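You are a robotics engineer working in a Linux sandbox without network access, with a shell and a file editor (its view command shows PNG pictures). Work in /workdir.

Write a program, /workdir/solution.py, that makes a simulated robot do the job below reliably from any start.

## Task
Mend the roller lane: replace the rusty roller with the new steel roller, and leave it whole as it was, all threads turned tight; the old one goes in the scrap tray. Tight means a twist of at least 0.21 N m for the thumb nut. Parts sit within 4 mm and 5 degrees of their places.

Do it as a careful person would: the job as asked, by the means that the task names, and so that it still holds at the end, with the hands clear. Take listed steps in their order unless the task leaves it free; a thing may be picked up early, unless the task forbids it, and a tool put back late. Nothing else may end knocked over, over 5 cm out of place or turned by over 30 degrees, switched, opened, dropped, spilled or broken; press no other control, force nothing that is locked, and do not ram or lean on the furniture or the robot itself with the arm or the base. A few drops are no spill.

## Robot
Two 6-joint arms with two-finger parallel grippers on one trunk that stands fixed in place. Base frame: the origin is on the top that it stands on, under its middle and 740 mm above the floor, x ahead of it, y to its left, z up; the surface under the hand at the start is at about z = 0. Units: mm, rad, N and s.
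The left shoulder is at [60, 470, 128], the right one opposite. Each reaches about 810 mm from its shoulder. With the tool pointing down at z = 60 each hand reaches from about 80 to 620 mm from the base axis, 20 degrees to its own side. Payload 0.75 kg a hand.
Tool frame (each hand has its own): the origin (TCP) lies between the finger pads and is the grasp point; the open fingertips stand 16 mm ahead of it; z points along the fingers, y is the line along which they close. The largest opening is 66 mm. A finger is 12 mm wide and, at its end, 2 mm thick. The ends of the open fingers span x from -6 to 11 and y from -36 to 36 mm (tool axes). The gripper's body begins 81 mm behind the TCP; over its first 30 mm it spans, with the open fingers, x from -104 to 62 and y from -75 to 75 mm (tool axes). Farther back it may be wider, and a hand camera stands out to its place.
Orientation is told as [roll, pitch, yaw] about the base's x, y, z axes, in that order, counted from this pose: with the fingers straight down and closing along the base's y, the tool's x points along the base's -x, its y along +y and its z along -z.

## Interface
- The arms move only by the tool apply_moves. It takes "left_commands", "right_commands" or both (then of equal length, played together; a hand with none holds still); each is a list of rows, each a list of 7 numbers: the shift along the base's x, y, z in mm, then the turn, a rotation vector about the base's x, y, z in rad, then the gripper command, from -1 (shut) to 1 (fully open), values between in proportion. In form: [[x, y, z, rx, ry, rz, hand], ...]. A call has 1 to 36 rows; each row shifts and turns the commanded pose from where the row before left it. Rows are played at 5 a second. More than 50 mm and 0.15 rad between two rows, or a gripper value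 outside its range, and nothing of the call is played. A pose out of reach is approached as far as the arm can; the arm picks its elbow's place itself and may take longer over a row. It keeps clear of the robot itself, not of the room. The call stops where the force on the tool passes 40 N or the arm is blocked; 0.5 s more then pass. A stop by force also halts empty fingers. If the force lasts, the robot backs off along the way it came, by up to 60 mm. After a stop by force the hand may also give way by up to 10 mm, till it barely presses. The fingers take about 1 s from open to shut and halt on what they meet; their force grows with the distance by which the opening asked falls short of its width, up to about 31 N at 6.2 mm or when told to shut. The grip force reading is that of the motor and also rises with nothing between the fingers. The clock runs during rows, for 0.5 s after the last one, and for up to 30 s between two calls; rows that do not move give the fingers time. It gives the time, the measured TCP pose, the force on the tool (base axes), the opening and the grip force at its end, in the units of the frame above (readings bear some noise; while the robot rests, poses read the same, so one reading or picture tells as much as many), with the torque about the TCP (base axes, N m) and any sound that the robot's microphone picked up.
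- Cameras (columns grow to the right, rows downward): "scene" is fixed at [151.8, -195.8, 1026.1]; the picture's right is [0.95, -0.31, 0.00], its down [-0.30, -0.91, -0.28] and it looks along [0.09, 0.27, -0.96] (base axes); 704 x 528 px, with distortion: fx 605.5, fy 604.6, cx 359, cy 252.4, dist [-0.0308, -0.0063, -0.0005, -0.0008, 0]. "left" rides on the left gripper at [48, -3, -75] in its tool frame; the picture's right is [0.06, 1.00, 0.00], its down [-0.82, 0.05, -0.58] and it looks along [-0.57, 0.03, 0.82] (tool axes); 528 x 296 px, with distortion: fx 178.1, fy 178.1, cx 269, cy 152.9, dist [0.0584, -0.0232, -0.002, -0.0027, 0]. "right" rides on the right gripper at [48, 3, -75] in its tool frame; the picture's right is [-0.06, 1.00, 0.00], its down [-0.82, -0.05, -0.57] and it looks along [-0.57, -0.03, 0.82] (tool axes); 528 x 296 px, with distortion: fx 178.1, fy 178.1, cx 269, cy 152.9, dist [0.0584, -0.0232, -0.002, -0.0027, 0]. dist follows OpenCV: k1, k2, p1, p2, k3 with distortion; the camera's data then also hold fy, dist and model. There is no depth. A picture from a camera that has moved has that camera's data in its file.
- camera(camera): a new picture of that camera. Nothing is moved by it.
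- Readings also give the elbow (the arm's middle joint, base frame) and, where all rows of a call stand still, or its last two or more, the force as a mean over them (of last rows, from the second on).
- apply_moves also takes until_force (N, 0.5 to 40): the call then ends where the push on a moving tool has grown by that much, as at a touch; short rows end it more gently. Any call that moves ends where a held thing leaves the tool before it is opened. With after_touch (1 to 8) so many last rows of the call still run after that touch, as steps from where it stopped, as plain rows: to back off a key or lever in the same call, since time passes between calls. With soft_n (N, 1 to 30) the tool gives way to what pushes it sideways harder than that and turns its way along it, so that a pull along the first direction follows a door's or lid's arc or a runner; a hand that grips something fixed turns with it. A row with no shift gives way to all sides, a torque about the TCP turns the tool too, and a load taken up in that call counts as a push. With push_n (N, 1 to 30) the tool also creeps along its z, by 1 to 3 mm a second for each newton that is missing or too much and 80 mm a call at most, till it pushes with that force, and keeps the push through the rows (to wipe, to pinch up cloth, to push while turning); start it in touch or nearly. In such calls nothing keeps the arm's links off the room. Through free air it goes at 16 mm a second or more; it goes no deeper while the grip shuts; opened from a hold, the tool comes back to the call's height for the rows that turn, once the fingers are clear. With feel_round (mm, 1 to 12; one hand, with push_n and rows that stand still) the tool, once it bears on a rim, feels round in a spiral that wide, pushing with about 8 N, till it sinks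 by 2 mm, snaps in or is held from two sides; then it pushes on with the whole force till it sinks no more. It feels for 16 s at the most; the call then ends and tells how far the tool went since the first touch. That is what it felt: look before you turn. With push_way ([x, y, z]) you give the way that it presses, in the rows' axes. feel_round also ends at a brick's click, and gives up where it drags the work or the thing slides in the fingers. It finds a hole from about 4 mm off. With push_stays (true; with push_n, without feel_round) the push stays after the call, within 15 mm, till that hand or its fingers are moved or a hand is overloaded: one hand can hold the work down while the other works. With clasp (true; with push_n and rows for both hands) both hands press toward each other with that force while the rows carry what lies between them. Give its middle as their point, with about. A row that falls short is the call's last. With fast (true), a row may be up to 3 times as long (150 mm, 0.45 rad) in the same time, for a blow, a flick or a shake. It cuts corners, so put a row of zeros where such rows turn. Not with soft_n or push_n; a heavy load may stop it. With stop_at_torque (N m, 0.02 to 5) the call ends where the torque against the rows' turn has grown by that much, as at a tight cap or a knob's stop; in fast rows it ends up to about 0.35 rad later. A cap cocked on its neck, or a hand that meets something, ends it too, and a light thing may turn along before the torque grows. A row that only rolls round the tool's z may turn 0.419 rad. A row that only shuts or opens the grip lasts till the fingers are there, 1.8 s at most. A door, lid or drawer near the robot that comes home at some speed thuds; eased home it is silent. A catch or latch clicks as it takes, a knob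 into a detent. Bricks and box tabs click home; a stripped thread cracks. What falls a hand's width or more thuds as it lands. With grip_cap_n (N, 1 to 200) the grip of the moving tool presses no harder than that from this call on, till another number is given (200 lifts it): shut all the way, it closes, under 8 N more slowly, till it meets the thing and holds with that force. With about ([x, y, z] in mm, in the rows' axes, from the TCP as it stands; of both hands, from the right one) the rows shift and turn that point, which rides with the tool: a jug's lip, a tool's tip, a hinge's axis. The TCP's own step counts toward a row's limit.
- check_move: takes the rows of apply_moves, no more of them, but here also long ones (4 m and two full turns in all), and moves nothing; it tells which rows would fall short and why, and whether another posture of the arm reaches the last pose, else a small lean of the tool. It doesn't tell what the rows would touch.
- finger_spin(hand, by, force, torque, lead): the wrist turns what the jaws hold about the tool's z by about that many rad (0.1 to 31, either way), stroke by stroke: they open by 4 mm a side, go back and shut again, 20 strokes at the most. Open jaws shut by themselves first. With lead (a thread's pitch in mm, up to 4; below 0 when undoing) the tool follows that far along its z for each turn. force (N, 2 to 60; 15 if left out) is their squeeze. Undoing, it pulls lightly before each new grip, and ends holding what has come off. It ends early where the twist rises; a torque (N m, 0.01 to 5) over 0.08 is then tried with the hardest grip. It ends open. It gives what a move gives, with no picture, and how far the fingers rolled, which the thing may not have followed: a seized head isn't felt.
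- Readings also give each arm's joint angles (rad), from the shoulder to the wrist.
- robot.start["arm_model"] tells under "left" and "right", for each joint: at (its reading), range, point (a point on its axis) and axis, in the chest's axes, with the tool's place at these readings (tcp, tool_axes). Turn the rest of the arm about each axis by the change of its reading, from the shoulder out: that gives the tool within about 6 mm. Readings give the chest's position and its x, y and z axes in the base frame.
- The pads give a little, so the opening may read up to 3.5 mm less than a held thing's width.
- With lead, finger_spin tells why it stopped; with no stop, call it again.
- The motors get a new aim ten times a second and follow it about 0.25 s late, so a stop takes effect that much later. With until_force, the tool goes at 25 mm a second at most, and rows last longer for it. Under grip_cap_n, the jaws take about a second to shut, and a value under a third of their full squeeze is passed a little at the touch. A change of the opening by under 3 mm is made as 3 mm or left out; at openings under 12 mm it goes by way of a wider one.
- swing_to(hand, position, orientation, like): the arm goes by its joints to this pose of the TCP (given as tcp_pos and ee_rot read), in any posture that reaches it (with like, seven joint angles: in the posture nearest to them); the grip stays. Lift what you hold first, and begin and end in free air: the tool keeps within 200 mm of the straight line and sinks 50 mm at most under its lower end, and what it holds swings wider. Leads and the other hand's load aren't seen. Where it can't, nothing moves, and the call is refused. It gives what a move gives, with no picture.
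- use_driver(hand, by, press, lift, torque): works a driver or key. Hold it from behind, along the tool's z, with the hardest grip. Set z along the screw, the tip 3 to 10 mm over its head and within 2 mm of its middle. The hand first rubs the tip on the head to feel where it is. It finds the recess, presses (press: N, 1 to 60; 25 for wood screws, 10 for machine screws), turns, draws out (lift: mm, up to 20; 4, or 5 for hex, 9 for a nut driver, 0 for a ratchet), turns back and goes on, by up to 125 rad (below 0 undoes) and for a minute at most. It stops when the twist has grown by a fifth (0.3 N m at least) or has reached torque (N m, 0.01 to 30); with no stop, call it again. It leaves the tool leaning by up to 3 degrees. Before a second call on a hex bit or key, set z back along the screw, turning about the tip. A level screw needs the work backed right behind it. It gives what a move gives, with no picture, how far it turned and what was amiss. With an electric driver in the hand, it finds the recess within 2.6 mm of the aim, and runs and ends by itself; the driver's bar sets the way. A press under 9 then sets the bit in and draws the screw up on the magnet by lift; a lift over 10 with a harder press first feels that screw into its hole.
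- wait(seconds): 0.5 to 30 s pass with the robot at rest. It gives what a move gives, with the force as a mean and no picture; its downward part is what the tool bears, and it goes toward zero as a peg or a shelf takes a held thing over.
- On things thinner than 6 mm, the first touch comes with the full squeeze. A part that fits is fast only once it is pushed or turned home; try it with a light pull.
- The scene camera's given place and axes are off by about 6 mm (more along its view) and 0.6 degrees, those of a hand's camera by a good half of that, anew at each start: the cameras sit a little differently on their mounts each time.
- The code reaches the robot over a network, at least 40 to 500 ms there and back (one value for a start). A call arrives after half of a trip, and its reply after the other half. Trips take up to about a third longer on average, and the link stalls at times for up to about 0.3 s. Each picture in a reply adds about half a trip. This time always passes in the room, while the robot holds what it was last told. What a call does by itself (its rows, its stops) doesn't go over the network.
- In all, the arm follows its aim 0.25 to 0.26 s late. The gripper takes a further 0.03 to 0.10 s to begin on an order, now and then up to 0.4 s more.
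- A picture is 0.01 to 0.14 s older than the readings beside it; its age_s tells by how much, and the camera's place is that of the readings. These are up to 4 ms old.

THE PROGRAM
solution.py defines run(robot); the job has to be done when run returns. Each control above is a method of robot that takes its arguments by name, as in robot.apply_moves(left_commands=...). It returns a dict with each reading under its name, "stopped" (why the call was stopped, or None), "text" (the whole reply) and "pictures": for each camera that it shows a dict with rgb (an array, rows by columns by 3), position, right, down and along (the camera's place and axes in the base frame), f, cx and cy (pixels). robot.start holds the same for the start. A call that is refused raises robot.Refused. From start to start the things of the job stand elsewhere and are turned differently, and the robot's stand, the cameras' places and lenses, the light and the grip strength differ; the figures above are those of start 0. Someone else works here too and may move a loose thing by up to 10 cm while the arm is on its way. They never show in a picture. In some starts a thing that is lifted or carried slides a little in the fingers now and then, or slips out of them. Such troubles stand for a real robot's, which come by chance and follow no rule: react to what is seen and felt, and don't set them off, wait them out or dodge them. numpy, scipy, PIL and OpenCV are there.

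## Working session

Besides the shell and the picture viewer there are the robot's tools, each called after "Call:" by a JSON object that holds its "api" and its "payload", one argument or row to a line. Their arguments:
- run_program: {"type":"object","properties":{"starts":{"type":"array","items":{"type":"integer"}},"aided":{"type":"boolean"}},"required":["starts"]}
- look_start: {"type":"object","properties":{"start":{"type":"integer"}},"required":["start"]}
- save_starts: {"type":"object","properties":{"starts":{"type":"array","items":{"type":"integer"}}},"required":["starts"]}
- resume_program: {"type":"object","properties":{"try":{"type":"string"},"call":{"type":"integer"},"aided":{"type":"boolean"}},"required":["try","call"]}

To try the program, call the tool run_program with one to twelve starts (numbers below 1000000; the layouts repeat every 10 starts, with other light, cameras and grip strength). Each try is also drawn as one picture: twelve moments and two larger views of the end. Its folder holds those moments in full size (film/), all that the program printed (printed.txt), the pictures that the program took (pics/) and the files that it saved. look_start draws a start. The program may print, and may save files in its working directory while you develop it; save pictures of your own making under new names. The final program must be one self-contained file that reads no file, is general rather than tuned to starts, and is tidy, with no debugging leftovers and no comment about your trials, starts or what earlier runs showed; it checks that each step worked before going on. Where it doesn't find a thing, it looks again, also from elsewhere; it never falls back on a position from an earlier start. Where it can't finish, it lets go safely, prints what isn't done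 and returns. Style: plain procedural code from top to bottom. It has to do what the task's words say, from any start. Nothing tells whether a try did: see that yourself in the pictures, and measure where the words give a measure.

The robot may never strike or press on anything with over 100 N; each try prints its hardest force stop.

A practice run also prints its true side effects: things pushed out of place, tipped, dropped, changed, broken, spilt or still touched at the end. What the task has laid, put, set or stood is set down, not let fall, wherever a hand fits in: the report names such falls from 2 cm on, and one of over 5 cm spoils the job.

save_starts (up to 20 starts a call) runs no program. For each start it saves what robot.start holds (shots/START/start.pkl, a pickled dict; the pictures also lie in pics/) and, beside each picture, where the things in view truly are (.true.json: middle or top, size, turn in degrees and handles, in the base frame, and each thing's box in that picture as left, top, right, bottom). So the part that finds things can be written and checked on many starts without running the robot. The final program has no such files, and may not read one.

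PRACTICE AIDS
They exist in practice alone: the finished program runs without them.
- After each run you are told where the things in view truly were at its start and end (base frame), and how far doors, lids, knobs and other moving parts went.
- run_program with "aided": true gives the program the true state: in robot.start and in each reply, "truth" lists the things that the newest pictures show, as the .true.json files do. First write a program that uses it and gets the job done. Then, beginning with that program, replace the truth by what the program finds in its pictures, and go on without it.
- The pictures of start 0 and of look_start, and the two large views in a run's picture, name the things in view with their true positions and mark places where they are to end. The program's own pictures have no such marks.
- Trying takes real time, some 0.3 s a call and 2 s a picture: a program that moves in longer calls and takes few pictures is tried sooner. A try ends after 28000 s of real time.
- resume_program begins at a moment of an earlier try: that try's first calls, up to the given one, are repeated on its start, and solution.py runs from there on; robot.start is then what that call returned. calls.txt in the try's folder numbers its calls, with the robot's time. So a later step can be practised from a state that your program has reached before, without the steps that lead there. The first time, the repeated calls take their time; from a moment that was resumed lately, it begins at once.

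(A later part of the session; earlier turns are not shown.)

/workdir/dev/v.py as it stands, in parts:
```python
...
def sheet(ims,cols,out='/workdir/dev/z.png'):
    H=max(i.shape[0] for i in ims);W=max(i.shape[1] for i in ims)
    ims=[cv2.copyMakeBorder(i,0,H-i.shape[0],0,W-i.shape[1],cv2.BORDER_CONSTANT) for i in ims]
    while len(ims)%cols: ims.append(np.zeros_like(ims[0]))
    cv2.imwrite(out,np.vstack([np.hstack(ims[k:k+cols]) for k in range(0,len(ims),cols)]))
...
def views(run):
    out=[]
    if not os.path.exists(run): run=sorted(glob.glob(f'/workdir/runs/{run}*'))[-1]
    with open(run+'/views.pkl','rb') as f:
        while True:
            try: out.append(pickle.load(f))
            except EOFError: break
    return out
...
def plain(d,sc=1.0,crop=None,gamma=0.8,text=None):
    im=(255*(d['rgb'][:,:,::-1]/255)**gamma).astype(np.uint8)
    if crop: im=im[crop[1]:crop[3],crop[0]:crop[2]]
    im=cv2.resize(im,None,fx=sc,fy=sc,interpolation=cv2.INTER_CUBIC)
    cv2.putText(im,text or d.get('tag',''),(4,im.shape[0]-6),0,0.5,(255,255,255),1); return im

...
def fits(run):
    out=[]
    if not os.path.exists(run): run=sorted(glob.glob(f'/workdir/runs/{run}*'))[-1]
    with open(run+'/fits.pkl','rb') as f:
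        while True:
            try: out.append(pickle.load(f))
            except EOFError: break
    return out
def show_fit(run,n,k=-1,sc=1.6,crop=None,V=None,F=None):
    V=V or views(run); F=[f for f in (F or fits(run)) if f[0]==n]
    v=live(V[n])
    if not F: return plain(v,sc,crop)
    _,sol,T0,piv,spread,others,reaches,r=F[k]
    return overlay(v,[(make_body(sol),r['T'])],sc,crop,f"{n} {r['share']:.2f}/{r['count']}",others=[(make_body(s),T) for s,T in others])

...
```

```bash
cd /workdir/runs; awk '/before 7/{f=1} /before 8/{f=0} f' 019_start12/log.txt | cut -c1-170; echo; awk '/before 8/{f=1} /before 9/{f=0} f' 019_start16/log.txt | grep -v settle| cut -c1-170
```

```text
CHECKPOINT 470 before 7 new roller t 728.9 cpu 40
refit new roller [c470]
  take left new roller [c470]
    find_again left new roller [c472]
      inspect left new roller [c472]
        v79 search new roller [360.6 -78.2  30.   -1. ] 0.91 was [368.6 -70.2  30.    1. ] 0.1s
        v79 locate new roller ok 0.48/32 at [325.5  33.  193.4 -89. ] corr [ 0.6  0.6 -0.  -0.2  0.1  0.4] thing [-3.7 -4.3  0.  -1.3]
       -> True
    pick_up left new roller [c476]
      approach left new roller [c476]
      TROUBLE approach the new roller is out of the left arm's reach
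    TROUBLE pick_up the new roller is out of the left arm's reach
  TROUBLE take the new roller is out of the left arm's reach
TROUBLE refit the new roller is out of the left arm's reach
refit new roller [c477]
  take left new roller [c477]
    pick_up right new roller [c479]
      approach right new roller [c479]
        v80 locate new roller ok 0.48/44 at [366.8 -79.3 144.2  -0.4] corr [ 0.3 -0.9  0.6 -0.1 -0.1 -0.1] thing [-0.4  2.6  0.   0.6]
        v81 locate new roller ok 0.74/87 at [366.5 -72.1  74.1   0.3] corr [-0.1  0.1 -0.3  0.  -0.  -0.1] thing [0.4 0.1 0.  0.6]
        settle 0 [ 0.4  0.3 -0.8 -0.5  0.2  0.8]
        v82 locate new roller ok 0.72/96 at [366.1 -72.4  38.2   1.1] corr [-0.2 -0.2  0.8  0.   0.2  0. ] thing [ 1.3  0.5  0.  -0.1]
        settle 2 [ 0.7  0.3  0.7  0.3 -0.2 -0.2]
      grip 0 F=[-3.8, -5.7, 1.7] T=[0.03, -0.09, 0.04] o=31.1 g=33.0
      lift right new roller [c489]
        v83 hold ok 0.74/85 [ 0.9  0.1 -1.8 -0.  -0.1  0.6]
    share_bench [c492]
    set_down right [200. -20.  16.  20.] [c492]
      v84 hold ok 0.60/66 [-0.7 -0.2 -1.3 -0.  -3.7 -0.2]
      lower 49.5(-1.0,-4.4):-5 49.0(-0.7,-3.4):0 46.5(-0.4,-3.9):1 43.2(-0.2,-3.5):2 40.1(-0.1,-3.4):2 37.7(0.1,-3.1):2 34.3(-0.2,-3.6):2 31.6(0.0,-3.3):2 29.0(0.0,-4.4):
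      v85 locate new roller ok 0.95/115 at [204.6 -25.7  60.2  19.6] corr [ 0.5  0.7 -0.9  0.1 -0.3  0.2] thing [-1.6 -1.5  0.  -0.6]
    find_again left new roller [c518]
      inspect left new roller [c518]
        v86 search new roller [200.2 -30.2  16.   21. ] 0.88 was [198.2 -28.2  16.   19. ] 0.1s
        v86 locate new roller ok 0.60/61 at [188.2  -0.4 192.2 -70.7] corr [-1.   0.9  0.1  0.  -0.1 -0.3] thing [ 0.2 -0.6  0.   0.2]
       -> True
    pick_up left new roller [c521]
      approach left new roller [c521]
        v87 locate new roller ok 0.90/80 at [ 198.5  -30.9  148.4 -160.7] corr [-0.  -0.4 -0.2  0.1  0.   0. ] thing [ 0.4 -0.9  0.  -0.4]
        v88 locate new roller ok 0.96/111 at [ 197.3  -29.    61.1 -161.3] corr [ 0.  -0.3 -0.9  0.   0.  -0. ] thing [-0.1 -0.   0.  -0. ]
        settle 0 [-0.5 -1.  -1.2  0.3 -0.3  0.1]
        v89 locate new roller ok 0.90/122 at [ 194.9  -29.6   25.2 -161.5] corr [-0.  -0.1 -0.4  0.   0.  -0. ] thing [ 0.1  0.3  0.  -0. ]
        settle 6 [ 0.2 -0.4  0.7 -0.2  0.2 -0.2]
      grip 0 F=[2.7, -9.7, 0.1] T=[0.09, 0.08, 0.08] o=31.1 g=33.2
      lift left new roller [c535]
        v90 hold ok 0.57/65 [ 0.2  0.1 -0.1 -0.  -0.4  0.2]
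  put_in_lane left [c538]
    seat left 0.0 [c538]
      v91 hold ok 0.70/57 [-0.4  0.  -0.7 -0.  -0.2  0. ]
      v91 locate lane ok 0.79/352 at [340.  201.2 155.5  -4.8] corr [ 0.2 -0.   0.7 -0.  -0.   0. ] thing [-0. -0.  0. -0.]
      v92 hold ok 0.91/106 [ 0.8  0.1 -1.  -0.  -0.3  0.1]
      v92 locate lane ok 0.62/285 at [340.  203.1  83.5  -4.2] corr [-0.3  0.2 -0.3  0.1 -0.1 -0.1] thing [ 0.  -0.1  0.   0. ]
      settle 2 [-0.6  0.1  0.7  0.1  0.1 -0.1]
      lower 7.4(-0.0,-1.9):-1 4.7(0.1,-1.9):-3 4.7(1.2,-2.0):0 2.4(1.3,-1.2):-0 1.3(1.8,-1.5):2 1.0(1.6,-1.5):2 -1.2(1.5,-1.3):1
      lower 16.9(0.9,-0.9):-1 15.3(0.9,-0.4):5 14.4(0.7,-0.3):5 13.0(0.3,-0.2):5 12.8(0.3,-0.2):11
      v93 hold ok 0.82/93 [ 0.7  0.1 -1.2 -0.  -5.8 -0.1]
      v93 locate lane ok 0.64/290 at [342.8 201.4  82.8  -4.5] corr [ 0.  -0.2  0.2 -0.1 -0.1 -0.1] thing [-0.   0.1  0.   0. ]
      settle 2 [ 0.2  0.2 -0.6 -0.1  0.2 -0.2]
      lower 6.5(0.2,-1.2):-3 4.7(0.0,-1.4):-2 2.8(0.0,-1.4):-2 1.9(0.0,-2.2):-0 1.6(0.5,-2.7):2 -0.9(0.8,-2.6):1
      lower 17.3(1.2,-2.7):-2 16.7(1.2,-2.2):5 16.3(1.1,-1.9):12
      v94 hold ok 0.85/103 [ 0.9  0.1 -1.4 -0.  -9.7 -0.4]
      v94 locate lane ok 0.63/277 at [343.3 199.7  80.8  -4.5] corr [-0.   0.2  0.  -0.1 -0.   0. ] thing [ 0.  -0.1  0.   0. ]
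      settle 2 [ 0.9 -0.4  0.7  0.1  0.2 -0.2]
      lower 7.6(0.6,-0.5):-2 5.6(0.7,-0.3):-0 2.7(-0.1,-0.1):-1 2.3(0.9,-0.6):0 0.6(0.6,-1.0):0
      lower 18.3(1.0,-0.8):-2 17.6(0.9,-0.4):2 16.4(0.7,-0.3):6 15.9(1.2,0.4):4 15.7(1.2,0.5):10
      v95 hold ok 0.83/107 [  0.8   0.1  -1.7  -0.  -13.4  -0.4]
      v95 locate lane ok 0.56/252 at [342.6 201.2  79.6  -5. ] corr [-0.1  0.1  0.1  0.  -0.   0. ] thing [ 0. -0.  0. -0.]
      settle 2 [ 0.   1.  -0.8 -0.2  0.2  0.1]
      lower 7.6(0.4,1.3):-2 5.8(1.4,0.1):-1 5.4(1.1,-0.1):0 2.1(0.7,0.9):-2 1.6(1.1,0.5):0 -0.6(1.3,0.3):-0
      lower 16.9(1.4,-0.8):-2 14.2(1.1,-0.6):2 12.8(0.8,-0.8):5 12.7(0.8,-0.8):8 12.6(0.8,-0.8):11
      v96 hold ok 0.78/108 [  1.4   0.1  -1.9   0.  -18.5  -0.4]
      v96 locate lane ok 0.55/248 at [342.2 202.   79.3  -4.9] corr [-0.  -0.2  0.1 -0.1  0.   0.1] thing [ 0.   0.1  0.  -0. ]
      settle 2 [ 0.2  0.1 -0.3 -0.   0.2 -0.2]
      lower 6.1(-0.6,-0.2):-2 5.4(0.5,-0.2):-2 3.3(0.2,-0.3):-2 2.6(0.4,-0.1):2 0.4(0.2,0.5):0
      lower 18.0(-0.3,-0.2):-1 15.4(-0.4,0.2):2 14.5(-0.7,0.3):5 13.3(-0.9,0.1):5 12.9(-0.9,0.1):11
      v97 hold ok 0.84/111 [  1.1   0.1  -2.5   0.  -24.3  -0.6]
      v97 locate lane ok 0.57/247 at [345.5 201.4  79.1  -4.9] corr [-0.  -0.1 -0.1  0.1 -0.  -0.1] thing [0.  0.1 0.  0. ]
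      settle 2 [ 0.4  0.5 -1.2  0.1 -0.1 -0. ]
      lower 7.0(-0.2,0.3):-3 5.0(0.7,-0.1):-2 2.6(0.3,0.2):-2 0.9(-0.0,0.0):-2 0.9(0.1,0.0):-1 -0.6(0.1,0.1):-1
      lower 14.6(0.5,-1.3):-5 12.9(0.3,-1.4):-0 11.5(0.0,-0.9):0 10.7(0.8,-1.5):2 9.6(0.4,-0.9):3 7.3(1.3,-0.5):1 5.1(1.5,-0.5):4 4.7(1.5,-0.5):7 4.6(1.5,-0.5):10
    offset_seen left new roller 2.0 [c657]
      v98 locate lane ok 0.67/417 at [360.  198.2  84.4  -5.4] corr [ 0.3  0.5  0.2 -0.1  0.1  0.1] thing [-0.1 -0.2  0.  -0. ]
     -> [ 0.04  0.86  0.08  0.   -0.    0.  ]

CHECKPOINT 545 before 8 far keeper bar t 851.6 cpu 20
refit far keeper bar [c545]
  take left far keeper bar [c545]
    pick_up left far keeper bar [c545]
      approach left far keeper bar [c545]
        v93 locate far keeper bar ok 0.99/122 at [415.2 464.3 152.6 -50.3] corr [ 0.2  0.2 -0.   0.  -0.2  0. ] thing [-0.3 -0.2  0.   0. ]
        v94 locate far keeper bar ok 0.99/153 at [416.4 465.6  55.8 -49.8] corr [-0.2 -0.  -0.3  0.1  0.1 -0. ] thing [0.8 0.  0.  0. ]
        v95 locate far keeper bar ok 0.99/176 at [417.6 466.7  20.  -49.9] corr [ 0. -0.  0. -0. -0.  0.] thing [ 0.1  0.   0.  -0. ]
      grip 0 F=[0.9, -0.7, 3.5] T=[0.07, 0.22, 0.08] o=17.9 g=33.4
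      lift left far keeper bar [c555]
        v96 hold ok 0.93/142 [-0.1  0.   0.7  0.2  0.1  0.1]
  put_in_lane left [c558]
    seat left 0.0 [c558]
      v97 hold ok 0.91/139 [-0.   0.   0.5  0.2  0.1  0. ]
      v97 locate lane ok 0.77/219 at [374.4 224.3 150.3 -99.5] corr [ 0.6  0.   0.8  0.  -0.1  0. ] thing [-0.1  0.   0.  -0. ]
      v98 hold ok 0.91/134 [-0.   0.   0.6  0.2  0.1  0. ]
      v98 locate lane ok 0.77/199 at [ 373.8  222.4  130.6 -100. ] corr [-0.  -0.   0.  -0.1 -0.1 -0. ] thing [-0.  0.  0.  0.]
      lower 4.5(-0.2,0.0):-4 4.5(-0.1,-0.1):-1 1.2(-0.2,0.0):-1 0.4(0.2,-0.3):0
      lower 46.7(0.4,-0.6):-1 45.3(0.4,-1.2):1 44.1(0.9,-1.0):2 41.6(0.2,-0.7):3 40.0(-0.3,-0.8):2 37.7(0.1,-0.7):3 35.0(0.0,-0.7):2 32.3(0.0,-0.6):2 29.7(-0.2,-0.6):2 27
      v99 hold ok 0.91/135 [-0.1  0.   0.5  0.2 -0.1  0.1]
      v99 locate lane ok 0.79/219 at [374.3 221.1 129.2 -99.8] corr [ 0.   0.   0.2 -0.  -0.   0. ] thing [-0. -0.  0. -0.]
      lower 7.2(1.7,-0.7):-1 7.0(2.4,-1.7):0 5.6(2.3,-1.6):1 5.5(2.4,-1.6):4 5.5(2.4,-1.8):6 5.4(2.6,-1.9):7
      v100 hold ok 0.91/136 [-0.1  0.   0.6  0.2 -0.1  0.1]
      v100 locate lane ok 0.78/207 at [373.4 221.3 129.7 -99.8] corr [-0.  -0.1 -0.  -0.  -0.   0. ] thing [-0.  0.  0. -0.]
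      lower 5.5(0.1,-0.9):0 5.3(0.1,-0.9):4 5.2(0.1,-0.9):3 5.2(0.2,-0.9):7 5.2(0.2,-1.0):10
      v101 hold ok 0.89/135 [-0.   0.   0.4  0.2 -0.   0.1]
      v101 locate lane ok 0.82/227 at [374.6 220.6 130.  -99.6] corr [-0.1  0.   0.1  0.   0.  -0. ] thing [ 0. -0.  0.  0.]
      lower 7.6(-0.0,1.6):-1 7.5(-1.0,2.1):-1 7.3(-0.4,1.9):3 5.5(-0.1,2.2):2 5.4(-0.0,2.3):3 5.4(0.1,2.3):6 5.4(0.1,2.3):10
      v102 hold ok 0.92/140 [-0.2  0.   0.7  0.2 -0.1  0. ]
      v102 locate lane ok 0.76/201 at [371.8 222.1 130.3 -99.9] corr [ 0.1 -0.  -0.  -0.  -0.  -0. ] thing [-0.1  0.   0.   0. ]
      lower 8.3(0.5,-1.7):-0 7.3(0.4,-1.8):0 6.0(0.9,-2.0):1 5.2(0.7,-2.1):4 5.2(1.1,-2.4):2 5.2(1.2,-2.5):5 5.3(1.5,-2.6):9
      v103 hold ok 0.87/133 [-0.   0.   0.4  0.2 -0.   0.1]
      v103 locate lane ok 0.80/222 at [374.4 221.6 130.3 -99.5] corr [-0.1  0.1  0.1  0.   0.1 -0. ] thing [ 0.1 -0.1  0.  -0. ]
      lower 5.6(-0.4,0.2):1 5.6(-0.4,0.1):3 5.5(-0.4,0.1):6 5.5(-0.4,0.1):8
      v104 hold ok 0.92/136 [-0.   0.   0.5  0.2 -0.1  0. ]
      v104 locate lane ok 0.80/221 at [373.8 221.9 130.4 -99.3] corr [ 0.1 -0.   0.1 -0.1 -0.  -0. ] thing [-0.1  0.   0.   0. ]
      lower 5.7(0.8,-0.2):3 5.7(0.8,-0.3):4 5.7(0.9,-0.3):10
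      v105 hold ok 0.92/135 [-0.  -0.   0.4  0.2 -0.1  0. ]
      v105 locate lane ok 0.75/189 at [375.  221.5 129.4 -99.8] corr [ 0.   0.4 -0.2  0.1 -0.1  0. ] thing [-0.1 -0.2  0.  -0. ]
      lower 8.0(-0.1,-0.0):1 7.5(-0.6,0.3):0 6.7(-0.3,0.2):1 5.5(-1.0,0.8):2 5.5(-1.0,0.7):7 5.5(-0.9,0.7):8 5.5(-0.9,0.7):10
    TROUBLE seat the far keeper bar does not go into its place
  TROUBLE put_in_lane the far keeper bar does not go into its place
TROUBLE refit the far keeper bar does not go into its place
refit far keeper bar [c685]
  take left far keeper bar [c685]
  put_in_lane left [c685]
    seat left 0.0 [c685]
      v106 hold ok 0.89/134 [ 0.   0.   0.4  0.2 -0.1  0. ]
      v106 locate lane ok 0.80/234 at [373.2 220.4 132.5 -99.9] corr [-0.1 -0.7 -0.6 -0.1 -0.1  0.1] thing [-0.   0.4  0.   0. ]
      lower 5.9(-0.2,0.2):2 4.3(-0.2,1.1):1 2.6(0.5,1.0):2 -1.0(0.3,0.7):-2
      lower 45.6(0.4,0.9):-1 43.7(0.3,1.0):2 42.9(-0.0,1.0):2 39.6(0.2,0.7):2 37.7(0.5,0.6):2 35.2(0.7,0.6):2 33.1(0.5,0.6):2 30.9(0.5,0.6):3 27.9(0.6,0.6):2 25.7(1.4,0.0
      v107 hold ok 0.91/143 [-0.1  0.   0.5  0.2 -1.4  0.2]
      v107 locate lane ok 0.77/200 at [373.1 221.4 128.6 -99.9] corr [-0.3  0.2  0.5  0.1  0.1 -0.1] thing [ 0.1 -0.1  0.   0. ]
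      lower 6.5(1.1,-0.5):-4 6.0(1.6,-0.9):-3 5.5(2.7,-1.6):1 5.2(2.9,-1.7):2 5.2(2.9,-1.7):6 5.0(3.1,-2.0):8 4.8(3.2,-2.4):14
      v108 hold ok 0.94/139 [-0.1  0.1  0.3  0.2 -1.3  0.2]
      v108 locate lane ok 0.78/193 at [372.9 221.2 129.4 -99.6] corr [-0.2  0.   0.1  0.   0.   0. ] thing [ 0.1 -0.   0.  -0. ]
      lower 8.1(-0.5,0.1):-2 5.9(-0.4,0.4):-3 3.5(0.1,0.5):-3 1.2(0.5,0.7):-4 0.7(0.3,1.1):-2
      lower 47.8(1.2,0.5):-2 44.0(0.4,0.7):-0 43.5(0.7,0.7):-1 43.0(1.1,0.6):6
      v109 hold ok 0.91/137 [-0.   0.   0.3  0.2 -1.3  0.2]
      v109 locate lane ok 0.77/198 at [373.9 220.9 128.5 -99.6] corr [ 0.2 -0.  -0.1 -0.  -0.1 -0. ] thing [-0.1  0.   0.   0. ]
      lower 7.6(0.1,0.7):1 6.8(-0.1,1.6):0 6.5(0.1,1.5):2 5.4(-0.1,1.8):2 5.3(-0.1,1.8):4 5.3(-0.0,1.8):6 5.3(-0.0,1.8):11
      v110 hold ok 0.90/137 [-0.2  0.   0.6  0.3 -1.4  0.2]
      v110 locate lane ok 0.82/230 at [372.3 219.8 130.5 -99.6] corr [ 0.   0.1  0.2  0.   0.  -0. ] thing [ 0. -0.  0.  0.]
      lower 5.5(1.0,0.3):1 5.4(0.8,0.8):2 5.3(0.9,0.8):5 5.2(1.0,0.7):9 5.2(1.0,0.7):12
      v111 hold ok 0.91/137 [-0.1  0.   0.3  0.2 -1.4  0.2]
      v111 locate lane ok 0.77/199 at [373.5 220.3 129.4 -99.6] corr [-0.2 -0.1  0.   0.   0.1  0. ] thing [ 0.1  0.   0.  -0. ]
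      lower 6.3(1.4,-0.0):1 5.0(0.7,1.2):-1 3.9(0.7,1.1):0 2.9(1.8,0.2):2 0.1(1.2,0.6):0
      lower 50.3(2.0,0.2):-3 49.4(2.1,-0.3):0 47.4(2.1,-0.3):2 45.6(2.1,-0.2):2 44.4(1.8,0.0):2 41.5(2.3,-0.1):2 38.7(2.0,0.0):3 36.4(1.9,-0.2):2 34.1(2.1,-0.3):2 31.3(1.
    offset_seen left far keeper bar 2.0 [c815]
      v112 locate lane ok 0.60/306 at [375.5 221.3 111.4 -99.4] corr [-0.8  0.2 -0.1 -0.1 -0.2  0. ] thing [ 0.2 -0.   0.   0. ]
     -> [-1.23  0.04 -0.12 -0.   -0.    0.  ]
```

```bash
cd /workdir/runs; awk '/before 8/{f=1} /before 9/{f=0} f' 019_start16/log.txt | grep "lower [45][0-9]\." | cut -c1-900; echo; for s in 11 12 13 15 16 17 18; do echo "== $s: " $(awk '/^CHECKPOINT/{if(n)printf "%s:%d ", n, c; n=$4; c=0} /lower [4-9]\.[0-9]\(/{c++} END{printf "%s:%d", n, c}' 019_start$s/log.txt); done; cat 019_start14/log.txt | cut -c1-170 | tail -30
```

```text
      lower 46.7(0.4,-0.6):-1 45.3(0.4,-1.2):1 44.1(0.9,-1.0):2 41.6(0.2,-0.7):3 40.0(-0.3,-0.8):2 37.7(0.1,-0.7):3 35.0(0.0,-0.7):2 32.3(0.0,-0.6):2 29.7(-0.2,-0.6):2 27.8(0.2,-0.9):2 25.3(-0.0,-0.5):3 22.7(0.2,-0.8):2 19.9(0.1,-0.7):2 17.0(0.1,-0.7):3 14.9(0.4,-0.7):2 12.6(0.0,-0.6):4 12.5(0.2,-0.6):9
      lower 45.6(0.4,0.9):-1 43.7(0.3,1.0):2 42.9(-0.0,1.0):2 39.6(0.2,0.7):2 37.7(0.5,0.6):2 35.2(0.7,0.6):2 33.1(0.5,0.6):2 30.9(0.5,0.6):3 27.9(0.6,0.6):2 25.7(1.4,0.0):2 23.3(0.6,0.6):3 20.3(0.8,0.7):2 18.6(0.7,0.6):1 15.9(0.6,0.6):1 14.1(0.8,0.6):3 12.2(0.5,0.6):6 11.4(0.5,0.5):8
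      lower 47.8(1.2,0.5):-2 44.0(0.4,0.7):-0 43.5(0.7,0.7):-1 43.0(1.1,0.6):6
      lower 50.3(2.0,0.2):-3 49.4(2.1,-0.3):0 47.4(2.1,-0.3):2 45.6(2.1,-0.2):2 44.4(1.8,0.0):2 41.5(2.3,-0.1):2 38.7(2.0,0.0):3 36.4(1.9,-0.2):2 34.1(2.1,-0.3):2 31.3(1.8,0.0):2 29.0(2.2,-0.2):2 26.0(2.2,-0.1):1 23.8(1.9,-0.4):2 21.1(1.2,0.2):3 19.2(1.8,0.0):3 16.9(2.1,-0.3):3 14.6(1.9,-0.2):3 12.3(2.0,0.0):2 9.3(2.1,-0.2):2 6.6(2.1,-0.2):3 5.1(2.1,0.1):7 5.1(2.1,0.1):10

== 11:  1:0 2:0 3:0 4:0 5:0 6:0 7:1 8:2 9:1 10:1 11:1 12:2 13:1
== 12:  1:0 2:0 3:0 4:0 5:0 6:0 7:6 8:2 9:3 10:5 11:1 12:2 13:1
== 13:  1:0 2:0 3:0 4:0 5:0 6:0 7:1 8:2 9:2 10:1 11:1 12:1 13:1
== 15:  1:0 2:0 3:0 4:0 5:0 6:0 7:1 8:1 9:0 10:4 11:1 12:1 13:1
== 16:  1:0 2:0 3:0 4:0 5:0 6:0 7:1 8:14 9:1 10:4 11:3 12:1 13:1
== 17:  1:0 2:0 3:0 4:0 5:0 6:0 7:2 8:1 9:1 10:1 11:1 12:1 13:1 t:0
== 18:  1:0 2:0 3:0 4:0 5:0 6:0 7:1 8:1 9:3 10:1 11:1 12:1 13:1
    v1 locate lane ok 0.80/644 at [209.3 153.7 194.8  24.5] corr [ 3.3 -3.5 -1.   1.4 -2.2 -3.4] thing [0.1 0.3 0.  0.2]
    v2 search lane [234.4 162.8   0.  -63.4] 0.44 was [231.4 162.8   0.  -65.4] 0.7s
    v2 locate lane ok 0.82/546 at [139.8 166.3 203.7  -3.2] corr [-0.1 -1.3  0.1  0.   0.  -0.1] thing [-0.   0.1  0.   0. ]
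    v3 search lane [231.4 159.9   0.  -67.3] 0.47 was [231.4 162.9   0.  -65.3] 0.6s
    v3 locate lane ok 0.87/523 at [ 272.7  244.5  195.7 -118.2] corr [-0.6  1.7 -0.1 -0.1 -0.   0.1] thing [-0.  -0.1  0.  -0.2]
   -> True
  v4 locate lane ok 0.74/305 at [380.  382.  261.4 -15.6] corr [-1.4  0.1  0.9  0.2 -0.1 -0.1] thing [ 0. -0.  0. -0.]
  v5 locate lane FAILED 0.00/0 at [371.9 583.1 257.7  20.2] corr [ 0.  0.  0. -0. -0. -0.] thing [0. 0. 0. 0.]
  v6 locate lane FAILED 0.00/0 at [249.5 740.3 261.2  55. ] corr [ 0.  0.  0.  0. -0. -0.] thing [0. 0. 0. 0.]
  hunt scrap tray 17.5 [c16]
    v7 search scrap tray [ 405.  -209.    17.5    6. ] 0.65 was [300.  100.   17.5   0. ] 0.5s
    inspect right scrap tray 3 [c18]
      v8 search scrap tray [ 402.  -182.    17.5    0. ] 0.83 was [ 405.  -209.    17.5    6. ] 0.1s
      v8 locate scrap tray ok 0.89/100 at [ 407.2 -232.7  196.2   95.6] corr [  9.2 -17.3   0.5   0.6   1.2   3.2] thing [-2.5  7.3  0.  -1.7]
      v9 search scrap tray [ 405.5 -195.7   17.5    6.3] 0.68 was [ 402.5 -201.7   17.5    4.3] 0.1s
      v9 locate scrap tray ok 0.88/78 at [ 412.8 -298.6  200.9   94.5] corr [-0.7 -3.8 -0.2  0.8  0.1 -0.2] thing [0.  0.2 0.  0. ]
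      v10 search scrap tray [ 405.5 -201.5   17.5    2.3] 0.94 was [ 402.5 -201.5   17.5    4.3] 0.1s
      v10 locate scrap tray ok 0.84/117 at [ 319.3 -178.9  200.1  -19.8] corr [ 5.2  0.1 -0.2 -0.6  0.1  0.5] thing [-0.2  0.1  0.  -0.2]
     -> True
  hunt new roller 30.0 [c25]
    v11 search new roller [262. -82.  30.   2.] 0.8 was [300. 100.  30.   0.] 0.7s
    inspect right new roller 1 [c27]
      v12 search new roller [268. -84.  30.   0.] 0.9 was [262. -82.  30.   2.] 0.1s
      v12 locate new roller ok 0.60/60 at [ 262.6 -111.   195.9   91.8] corr [-3.6  1.6 -0.3 -0.   0.   0.6] thing [ 1.7 -1.6  0.  -0.9]
     -> True
share_bench [c32]
TROUBLE share_bench there is no free place for the rusty roller
CHECKPOINT 32 failed t 93.7 cpu 7
left [104.3 726.2 266.7  80.1] None
right [ 103.5 -721.6  244.8  -79.6] None
```

```bash
cd /workdir/runs; for s in 11 13 15 16 17 18; do echo == $s; awk '/before 7/{f=1} /before 8/{f=0} f' 019_start$s/log.txt | awk '/seat left/{g=1} g' | grep -v "settle\|locate\|offset_seen" | cut -c1-420; done
```

```text
== 11
    seat left 0.0 [c528]
      v90 hold ok 0.80/66 [-0.3  0.  -1.  -0.  -0.5 -0.1]
      v91 hold ok 1.00/110 [ 0.4  0.1 -1.4 -0.  -0.5 -0. ]
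      lower 6.2(0.5,-1.4):-1 4.8(0.6,-1.5):-1 2.1(0.6,-1.5):-2 -0.2(-0.2,-0.9):-2
      lower 16.9(-0.1,-1.2):-4 15.1(-0.5,-0.8):-0 14.3(-0.4,-1.2):3 12.5(-0.3,-1.5):2 10.1(-0.2,-1.0):2 6.6(-0.1,-0.6):2 4.8(-0.0,-0.6):2 3.9(-0.1,-0.6):10
     -> [ 0.34  0.32 -0.06  0.   -0.    0.  ]
== 13
    seat left 0.0 [c487]
      v84 hold ok 0.78/63 [ 0.5  0.  -0.7 -0.  -0.4  0. ]
      v85 hold ok 0.93/105 [ 1.3  0.1 -1.1  0.  -0.5  0.1]
      lower 5.2(0.3,0.3):-2 3.6(0.3,0.6):-1 1.1(0.2,0.5):-3 1.2(0.3,0.4):-2 0.4(0.8,-0.2):-0
      lower 16.9(-0.3,-1.0):-4 15.5(-0.9,-1.2):-1 14.2(-0.5,-1.4):1 12.4(-0.2,-1.8):2 9.1(-0.9,-1.1):3 6.5(-0.8,-0.2):2 4.3(-0.4,-0.3):3 3.9(-0.2,-0.1):8
     -> [-0.03  0.14 -0.52 -0.   -0.    0.  ]
== 15
    seat left 0.0 [c503]
      v84 hold ok 0.55/42 [ 1.1 -0.  -1.7 -0.   0.9 -0.5]
      v85 hold ok 0.85/91 [ 2.9  0.  -2.3  0.   0.2 -0.4]
      lower 7.1(-1.0,1.4):-2 5.5(-1.4,1.9):0 2.3(-1.6,2.1):-1 0.2(-2.0,2.6):-1
      lower 18.8(-0.5,1.5):-3 14.6(-1.0,2.3):0 14.2(-0.6,2.0):1 11.9(-0.4,1.6):2 9.5(-0.0,1.4):3 8.4(0.1,1.1):3 5.4(0.3,0.8):3 4.3(0.1,0.6):6 4.3(0.1,0.6):10
     -> [-0.9  -0.18 -0.28 -0.    0.   -0.  ]
== 16
    seat left 0.0 [c524]
      v90 hold ok 0.66/55 [-1.2 -0.1 -0.7 -0.  -1.1 -0.1]
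      v91 hold ok 1.00/106 [ 0.1  0.  -0.8 -0.  -0.   0. ]
      lower 4.6(0.3,0.3):1 2.1(0.4,0.9):0 -0.3(-0.8,1.4):-0
      lower 17.1(0.2,-0.2):2 14.7(0.5,-0.7):1 12.3(0.1,0.0):2 9.7(1.1,0.2):2 6.4(0.6,0.7):2 4.6(1.0,0.5):4 4.1(1.0,0.4):7 4.0(1.1,0.2):13
     -> [-0.15  0.39 -0.02 -0.   -0.   -0.  ]
== 17
    seat left 0.0 [c482]
      v84 hold ok 0.84/63 [ 0.9  0.1 -2.4  0.  -0.1 -0.1]
      v85 hold ok 0.99/109 [ 1.3  0.2 -2.7  0.  -0.1 -0. ]
      lower 5.0(0.1,0.7):-1 4.4(0.7,0.2):-4 3.2(1.3,-0.4):-1 1.4(1.2,-0.0):-1 0.2(1.2,-0.5):1
      lower 19.6(1.6,-1.1):-1 17.4(1.3,-1.1):2 16.6(1.0,-1.0):3 15.7(1.0,-1.1):9
      v86 hold ok 0.96/107 [ 1.3  0.1 -2.7  0.  -3.6 -0.1]
      lower 7.4(0.7,-1.0):-1 4.6(0.5,-0.3):-2 3.2(0.2,-0.5):-1 0.7(0.5,-1.1):0
      lower 18.1(0.8,-1.9):-3 17.3(0.9,-1.3):1 15.6(0.8,-1.3):2 12.5(0.8,-1.3):2 10.9(0.8,-1.5):2 9.9(0.6,-1.4):7 5.7(0.6,-0.2):5 4.2(0.8,-0.4):8 4.2(0.8,-0.4):13
     -> [ 0.02  1.06 -0.38  0.   -0.   -0.  ]
== 18
    seat left 0.0 [c483]
      v85 hold ok 0.84/63 [-0.6  0.1 -1.2 -0.   0.5 -0.1]
      v86 hold ok 0.90/98 [ 0.   0.1 -1.4 -0.   0.2 -0. ]
      lower 6.4(0.1,-0.2):-2 5.0(0.0,-0.1):-3 3.5(0.0,-0.3):-2 1.0(0.3,-0.5):-3 0.6(0.4,-0.6):-2
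      lower 19.1(1.0,-0.5):-4 17.1(1.0,-0.5):0 15.7(1.0,-0.3):3 13.7(0.9,-0.6):2 10.6(1.0,-0.7):3 9.0(0.8,-0.8):2 6.7(0.9,-0.8):2 4.2(1.0,-0.8):5 3.8(1.0,-0.8):12
     -> [ 0.32  0.78 -0.14  0.    0.   -0.  ]
```

```bash
cd /workdir; cat > dev/t.py <<'E'
exec(open('/workdir/dev/v.py').read())
V=views('019_start12');F=fits('019_start12')
ims=[show_fit('019_start12',n,k,1.5,(60,0,470,296),V,F) for n,k in ((93,0),(93,1),(96,0),(96,1))]
sheet(ims,2)
E
python3 dev/t.py
```

```text
(no output)
```

View /workdir/dev/z.png

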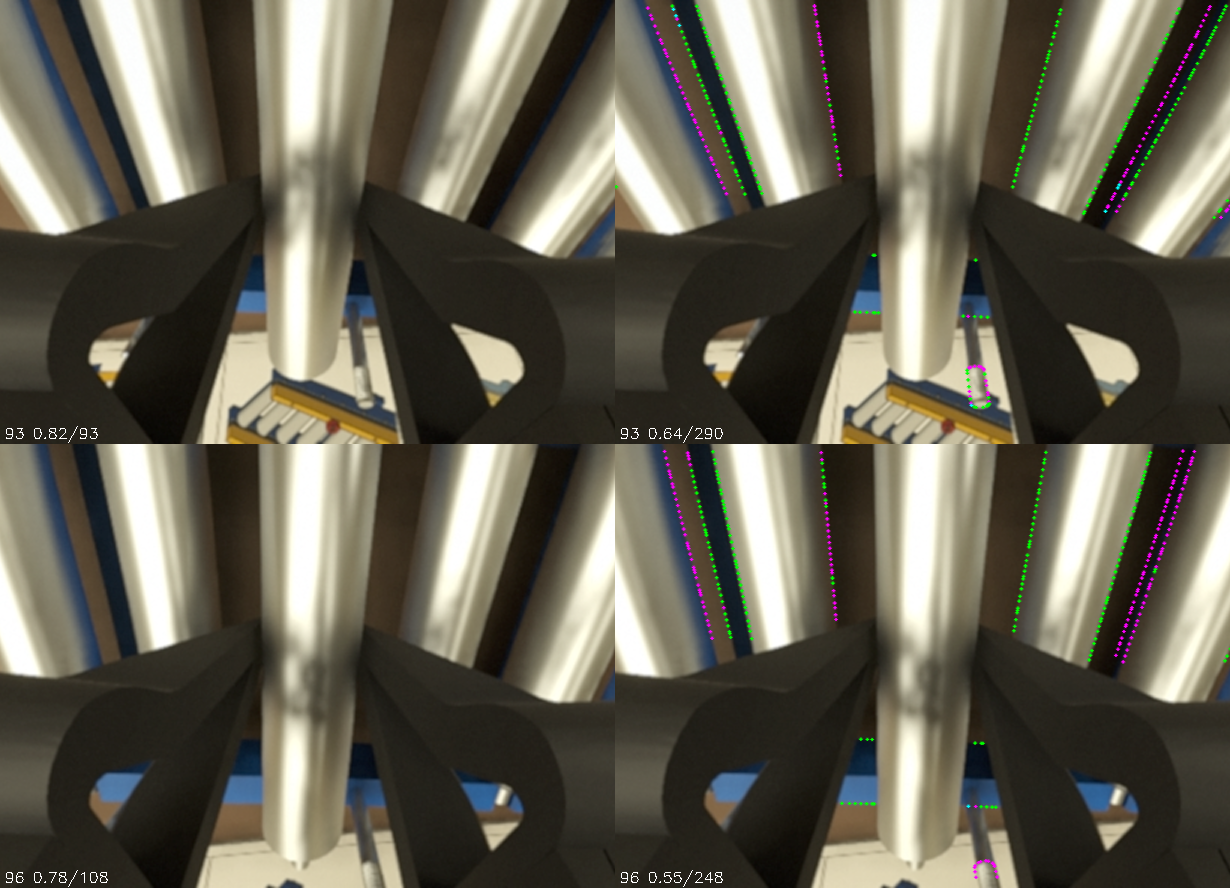

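```bash
cd /workdir; cat > dev/t.py <<'E'
exec(open('/workdir/dev/v.py').read())
V=views('019_start16');F=fits('019_start16')
ims=[plain(V[n],1.25) for n in (92,97,99,112)]
sheet(ims,2)
for n in (89,92,97,99,106,107,111,112):
    print(n,[(t['name'],t['centre'],t.get('yaw'),t.get('tilt')) for t in V[n]['truth'] if 'roller' in t['name'] and 'centre' in t and 'frame' not in t['name']])
E
python3 dev/t.py
```

```text
89 [('steel roller', [303.0, 372.0, 45.0], -100.0, 90), ('steel roller', [294.0, 318.0, 45.0], -100.0, 90), ('steel roller', [284.0, 264.0, 45.0], -100.0, 90), ('steel roller', [192.0, -36.0, 148.0], -71.0, 90), ('steel roller', [265.0, 155.0, 45.0], -100.0, 90), ('steel roller', [256.0, 101.0, 45.0], -100.0, 90), ('rusty roller', [424.0, -196.0, 20.0], 85.0, 90)]
92 [('steel roller', [303.0, 372.0, 45.0], -100.0, 90), ('steel roller', [294.0, 318.0, 45.0], -100.0, 90), ('steel roller', [284.0, 264.0, 45.0], -100.0, 90), ('steel roller', [276.0, 210.0, 45.0], 80.0, 90), ('steel roller', [265.0, 155.0, 45.0], -100.0, 90), ('steel roller', [256.0, 101.0, 45.0], -100.0, 90), ('rusty roller', [424.0, -196.0, 20.0], 85.0, 90), ('roller lane leaflet', [623.0, 103.0, 133.0], -94.0, 0)]
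97 [('steel roller', [303.0, 372.0, 45.0], -100.0, 90), ('steel roller', [294.0, 318.0, 45.0], -100.0, 90), ('steel roller', [284.0, 264.0, 45.0], -100.0, 90), ('steel roller', [276.0, 210.0, 45.0], 80.0, 90), ('steel roller', [265.0, 155.0, 45.0], -100.0, 90), ('steel roller', [256.0, 101.0, 45.0], -100.0, 90), ('rusty roller', [424.0, -196.0, 20.0], 85.0, 90), ('roller lane leaflet', [623.0, 103.0, 133.0], -94.0, 0)]
99 [('steel roller', [303.0, 372.0, 45.0], -100.0, 90), ('steel roller', [294.0, 318.0, 45.0], -100.0, 90), ('steel roller', [284.0, 264.0, 45.0], -100.0, 90), ('steel roller', [276.0, 210.0, 45.0], 80.0, 90), ('steel roller', [265.0, 155.0, 45.0], -100.0, 90), ('steel roller', [256.0, 101.0, 45.0], -100.0, 90), ('rusty roller', [424.0, -196.0, 20.0], 85.0, 90), ('roller lane leaflet', [623.0, 103.0, 133.0], -94.0, 0)]
106 [('steel roller', [303.0, 372.0, 45.0], -100.0, 90), ('steel roller', [294.0, 318.0, 45.0], -100.0, 90), ('steel roller', [284.0, 264.0, 45.0], -100.0, 90), ('steel roller', [276.0, 210.0, 45.0], 80.0, 90), ('steel roller', [265.0, 155.0, 45.0], -100.0, 90), ('steel roller', [256.0, 101.0, 45.0], -100.0, 90), ('rusty roller', [424.0, -196.0, 20.0], 85.0, 90), ('roller lane leaflet', [623.0, 103.0, 133.0], -94.0, 0)]
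107 [('steel roller', [303.0, 372.0, 45.0], -100.0, 90), ('steel roller', [294.0, 318.0, 45.0], -100.0, 90), ('steel roller', [284.0, 264.0, 45.0], -100.0, 90), ('steel roller', [276.0, 210.0, 45.0], 80.0, 90), ('steel roller', [265.0, 155.0, 45.0], -100.0, 90), ('steel roller', [256.0, 101.0, 45.0], -100.0, 90), ('rusty roller', [424.0, -196.0, 20.0], 85.0, 90), ('roller lane leaflet', [623.0, 103.0, 133.0], -94.0, 0)]
111 [('steel roller', [303.0, 372.0, 45.0], -100.0, 90), ('steel roller', [294.0, 318.0, 45.0], -100.0, 90), ('steel roller', [284.0, 264.0, 45.0], -100.0, 90), ('steel roller', [276.0, 210.0, 45.0], 80.0, 90), ('steel roller', [265.0, 155.0, 45.0], -100.0, 90), ('steel roller', [256.0, 101.0, 45.0], -100.0, 90), ('rusty roller', [424.0, -196.0, 20.0], 85.0, 90), ('roller lane leaflet', [623.0, 103.0, 133.0], -94.0, 0)]
112 [('steel roller', [303.0, 372.0, 45.0], -100.0, 90), ('steel roller', [294.0, 318.0, 45.0], -100.0, 90), ('steel roller', [284.0, 264.0, 45.0], -100.0, 90), ('steel roller', [276.0, 210.0, 45.0], 80.0, 90), ('steel roller', [265.0, 155.0, 45.0], -100.0, 90), ('steel roller', [256.0, 101.0, 45.0], -100.0, 90), ('rusty roller', [424.0, -196.0, 20.0], 85.0, 90), ('roller lane leaflet', [623.0, 103.0, 133.0], -94.0, 0)]
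```

View /workdir/dev/z.png

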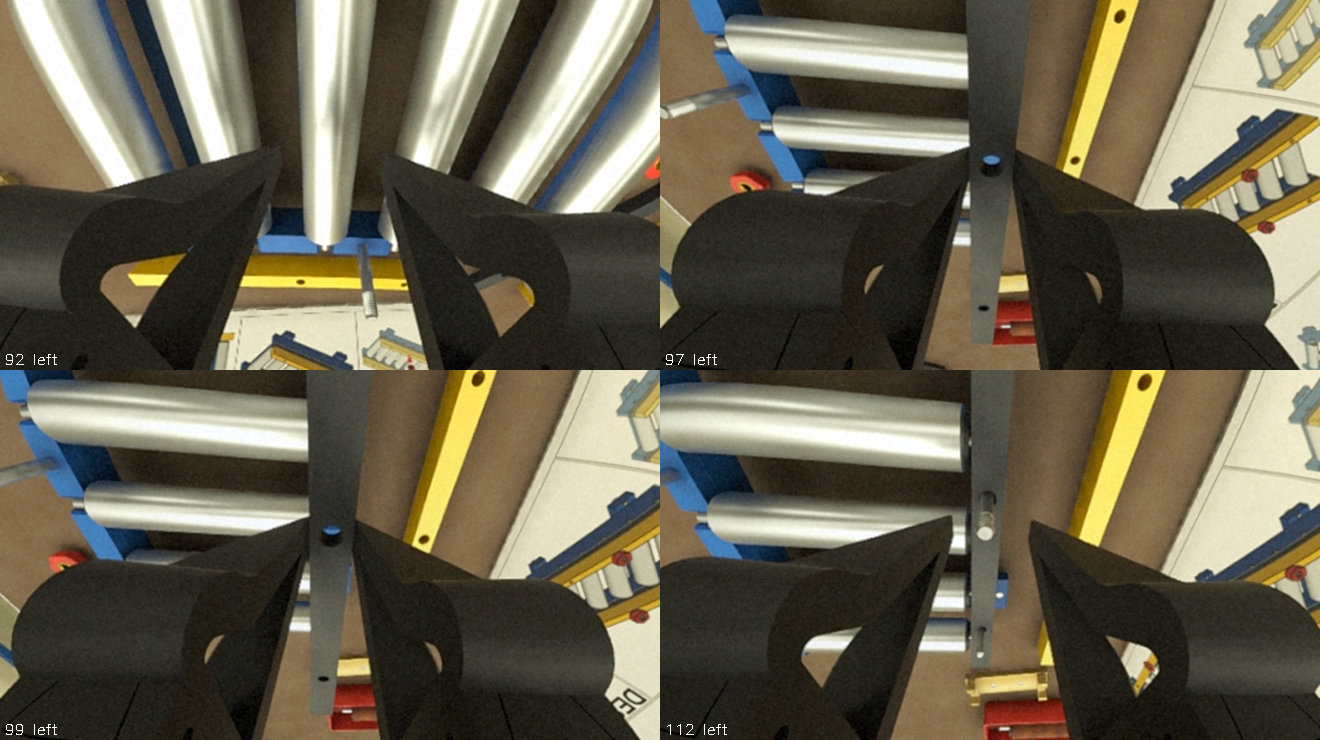

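```bash
cd /workdir; cat > dev/t.py <<'E'
exec(open('/workdir/dev/v.py').read())
V=views('019_start16')
ims=[plain(V[112],4,(200,10,350,130),0.6),plain(V[97],4,(0,0,150,120),0.6)]
sheet(ims,2)
E
python3 dev/t.py; cd runs; grep -h "lower [345][0-9]\." 019_start1[1-8]/log.txt | awk '{print $2, $(NF-2), $(NF-1), $NF}' | awk '{split($4,a,"("); if (a[1]<10 && a[1]>2.5) next; print}' | head -70 | awk '{printf "%s | ", $0} NR%2==0{print ""}'
```

```text
44.2(-0.4,1.7):2 14.6(-0.9,1.2):3 13.4(-0.7,1.4):8 13.1(-0.6,0.5):11 | 42.0(0.4,0.8):3 15.0(0.8,0.7):2 12.1(0.4,0.9):3 11.7(0.4,0.9):10 | 
46.0(-4.6,-0.1):-5 11.7(-4.5,-0.0):2 10.4(-4.2,-0.2):7 10.3(-4.2,-0.2):14 | 43.5(0.1,0.6):4 13.3(-1.3,1.4):4 12.0(-1.4,1.1):11 11.8(-1.4,0.8):17 | 
44.2(1.1,0.9):2 13.4(1.0,1.1):4 11.5(1.2,0.9):9 11.3(1.2,0.9):17 | 42.7(-1.3,1.2):2 12.2(-0.6,1.3):3 11.0(-0.4,1.3):7 10.8(-0.4,1.3):13 | 
40.7(0.6,-0.1):-0 12.8(0.3,0.2):3 11.6(0.3,-0.3):8 11.6(0.3,-0.3):12 | 43.7(-1.2,-0.3):2 13.7(-2.0,-1.4):2 12.2(-1.7,-1.3):3 11.9(-1.5,-1.2):8 | 
50.9(-1.2,-5.4):-6 14.9(-2.3,-4.6):2 12.3(-2.5,-4.6):5 11.9(-2.5,-4.5):9 | 40.8(-0.2,2.2):4 16.7(-0.9,2.0):4 14.1(-0.6,1.2):5 12.9(-0.9,1.5):10 | 
41.7(-2.1,0.9):2 14.5(-1.9,0.7):1 12.4(-2.1,0.8):2 11.3(-2.0,0.8):13 | 41.9(-0.5,-0.8):3 11.8(-1.5,-1.2):2 10.4(-1.0,-1.3):6 10.2(-1.0,-1.3):12 | 
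45.4(-1.0,1.2):-2 13.7(-0.9,-0.4):4 11.8(-1.2,-0.2):9 11.7(-1.1,-0.4):19 | 42.1(-2.4,-0.3):2 14.4(-0.5,-0.7):2 12.0(-0.2,-0.3):6 11.8(-0.2,-0.3):11 | 
43.0(-2.4,-0.9):2 13.7(-2.5,-1.7):2 11.3(-2.7,-1.7):3 11.0(-2.3,-1.6):8 | 41.1(-1.2,1.0):2 11.9(-1.7,0.4):1 11.5(-1.7,0.4):7 11.4(-1.7,0.3):11 | 
43.9(-1.5,0.5):-0 12.8(-1.7,-0.5):2 12.4(-0.3,0.2):4 12.3(-0.3,0.2):10 | 49.5(-1.0,-4.4):-5 14.5(0.4,-3.5):4 12.4(0.4,-2.9):3 12.2(0.4,-2.8):10 | 
33.3(1.0,-0.6):-1 31.4(0.8,-0.4):1 31.0(0.8,-0.4):3 30.5(0.9,-0.5):8 | 49.6(1.3,-0.6):-2 42.9(1.0,-1.9):3 42.3(1.0,-1.9):8 42.2(1.0,-1.8):13 | 
42.6(-1.0,-0.2):3 15.5(-2.2,0.1):2 12.3(-2.0,-0.0):2 11.8(-1.8,-0.1):9 | 49.3(-3.6,0.6):-7 14.9(-1.8,0.1):1 12.5(-2.1,0.2):3 11.5(-2.1,0.4):9 | 
40.7(-0.3,3.2):2 13.7(0.3,3.3):3 12.1(0.2,3.4):7 12.1(0.2,3.4):17 | 41.9(1.2,-1.0):3 13.5(0.1,-1.2):4 12.2(-0.1,-0.9):12 12.0(-0.2,-1.1):24 | 
44.2(-0.6,-1.3):3 13.5(-0.9,-0.7):3 11.7(-0.7,-0.6):10 11.6(-0.7,-0.6):18 | 45.2(-3.1,0.2):-5 13.6(-1.4,-0.6):2 11.3(-1.1,-0.4):5 11.2(-1.1,-0.5):10 | 
44.7(-2.4,0.5):-2 13.2(-3.0,-0.5):0 11.3(-2.4,-1.4):2 10.6(-2.6,-1.6):7 | 40.1(-2.8,-0.7):2 13.6(-1.7,-1.5):2 12.7(-1.7,-1.3):4 12.6(-1.7,-1.2):16 | 
45.2(-0.2,-0.6):-2 43.1(-0.7,-0.6):1 42.8(-0.7,-0.6):2 42.5(-0.4,-0.6):8 | 36.7(1.2,-0.2):0 31.7(1.0,-0.4):1 30.5(0.7,-0.2):8 30.5(0.7,-0.1):11 | 
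43.6(1.3,-0.3):4 13.3(0.0,-0.8):4 12.7(0.1,-0.9):8 12.3(0.5,-0.8):14 | 44.1(-0.4,0.0):2 14.2(-0.1,-0.3):2 12.6(0.3,-0.2):6 12.5(0.3,-0.2):15 | 
44.5(-1.2,1.6):2 14.9(-0.7,0.7):2 12.2(-0.7,1.2):4 12.1(-0.8,1.2):14 | 40.8(-0.1,0.3):4 17.1(-0.2,1.0):4 13.7(0.0,0.8):4 12.7(0.1,0.5):12 | 
41.9(-2.5,-0.6):2 15.8(-2.3,0.0):3 13.8(-2.0,-0.4):4 12.8(-1.9,-0.2):12 | 42.5(2.1,-1.6):2 13.0(1.4,-2.5):1 11.9(1.3,-2.7):6 11.8(1.3,-2.7):10 | 
43.6(1.5,-1.0):2 13.0(0.2,0.5):2 12.0(0.6,0.4):7 12.0(0.6,0.3):12 | 40.9(-0.8,-1.6):2 13.6(-1.0,-1.4):3 12.5(-0.7,-0.9):8 12.5(-0.7,-0.9):17 | 
47.2(0.8,-0.3):-1 45.2(0.4,0.1):2 43.6(0.4,-0.3):2 43.0(0.4,-0.0):9 | 42.1(-1.9,-0.2):3 14.2(-1.4,-0.3):3 11.7(-1.1,-0.2):3 11.4(-1.1,-0.3):16 | 
42.2(-1.3,1.8):3 12.4(-0.9,1.0):3 11.1(-0.7,0.9):6 11.1(-0.7,0.9):9 | 45.5(-3.5,-0.6):-2 13.7(-2.9,-0.1):3 11.8(-2.7,0.1):4 11.7(-2.7,0.1):9 | 
45.1(0.2,0.1):3 14.5(-0.1,-0.1):3 11.9(0.2,-0.6):4 11.6(0.2,-0.7):15 | 44.6(-0.5,0.2):3 14.0(-0.8,0.6):2 12.3(-0.8,0.8):4 11.4(-0.5,1.0):11 | 
43.6(-0.5,0.4):2 13.7(-0.5,1.2):2 11.9(-0.8,1.3):4 11.5(-0.9,1.3):10 | 44.4(0.0,0.5):1 12.3(0.5,1.6):2 11.3(0.8,1.5):4 11.1(0.9,1.5):12 | 
41.1(-1.4,-1.6):2 14.6(-1.5,-2.7):2 12.5(-0.9,-2.1):4 12.2(-0.8,-1.9):10 | 52.6(0.8,-3.1):-5 12.9(0.9,-1.9):2 12.4(0.8,-1.8):8 12.4(0.9,-1.4):11 | 
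46.7(0.4,-0.6):-1 14.9(0.4,-0.7):2 12.6(0.0,-0.6):4 12.5(0.2,-0.6):9 | 45.6(0.4,0.9):-1 14.1(0.8,0.6):3 12.2(0.5,0.6):6 11.4(0.5,0.5):8 | 
47.8(1.2,0.5):-2 44.0(0.4,0.7):-0 43.5(0.7,0.7):-1 43.0(1.1,0.6):6 | 50.4(0.4,-0.6):-2 45.2(0.5,-0.9):3 42.4(0.4,-0.9):5 42.2(0.3,-0.9):11 | 
48.7(0.4,0.8):-2 29.7(0.6,0.8):5 28.6(0.6,0.5):12 28.4(0.5,0.5):17 | 50.7(0.9,0.3):1 45.4(0.7,0.4):4 43.5(0.9,0.4):4 42.9(0.9,0.4):11 | 
40.1(-2.1,-0.4):3 13.5(-1.2,-0.3):4 11.9(-1.3,-0.2):10 11.7(-1.1,-0.4):14 | 41.8(-0.5,-0.4):2 17.5(0.5,1.8):2 15.4(0.4,2.1):5 15.3(0.4,2.1):11 | 
45.8(-3.3,1.3):-4 12.7(-3.3,3.2):3 12.2(-3.3,3.1):8 11.9(-3.3,3.4):14 | 43.6(-2.6,-0.3):2 12.2(-1.0,0.9):3 11.3(-0.8,0.8):9 11.2(-0.7,0.8):14 | 
45.0(-3.8,-3.3):1 13.9(-5.6,-3.1):3 12.4(-5.6,-3.1):10 12.2(-5.6,-3.1):17 | 41.7(-0.3,0.5):2 13.3(-1.2,-0.1):3 12.1(-0.8,-0.1):7 11.9(-0.6,-0.1):11 | 
31.5(-1.3,3.4):-0 10.8(-0.9,2.5):6 10.7(-0.8,2.3):8 10.5(-0.3,1.0):11 | 43.1(-0.9,-2.1):2 13.0(-1.1,-2.0):2 11.2(-0.6,-1.7):5 11.2(-0.6,-1.7):12 | 
43.1(-0.3,1.9):3 14.1(-0.4,1.0):3 12.4(-0.4,1.0):8 12.3(-0.4,1.0):12 | 44.1(-0.7,0.8):3 11.8(-1.5,0.7):3 11.6(-1.4,0.6):8 11.4(-1.4,0.6):14 | 
41.3(-2.2,0.3):3 11.8(-2.5,0.7):3 10.6(-2.1,1.1):9 10.3(-2.1,1.1):18 | 42.0(-0.4,0.5):3 12.4(-0.3,1.2):4 10.5(-0.3,1.0):10 10.2(-0.3,0.7):19 | 
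44.7(0.9,0.3):2 14.7(0.4,1.1):2 11.4(0.5,1.5):3 10.6(0.5,1.2):11 | 42.9(-0.1,0.5):2 13.2(-0.1,1.7):2 10.8(-0.1,1.9):5 10.7(-0.1,1.8):9 | 
43.4(-2.2,0.4):2 13.8(-1.7,1.2):1 10.5(-1.9,2.1):2 10.0(-1.8,1.9):8 | 42.4(-0.6,-1.9):0 15.7(-1.0,-2.9):2 12.1(-0.5,-2.2):2 11.2(-0.7,-2.3):8 | 
```

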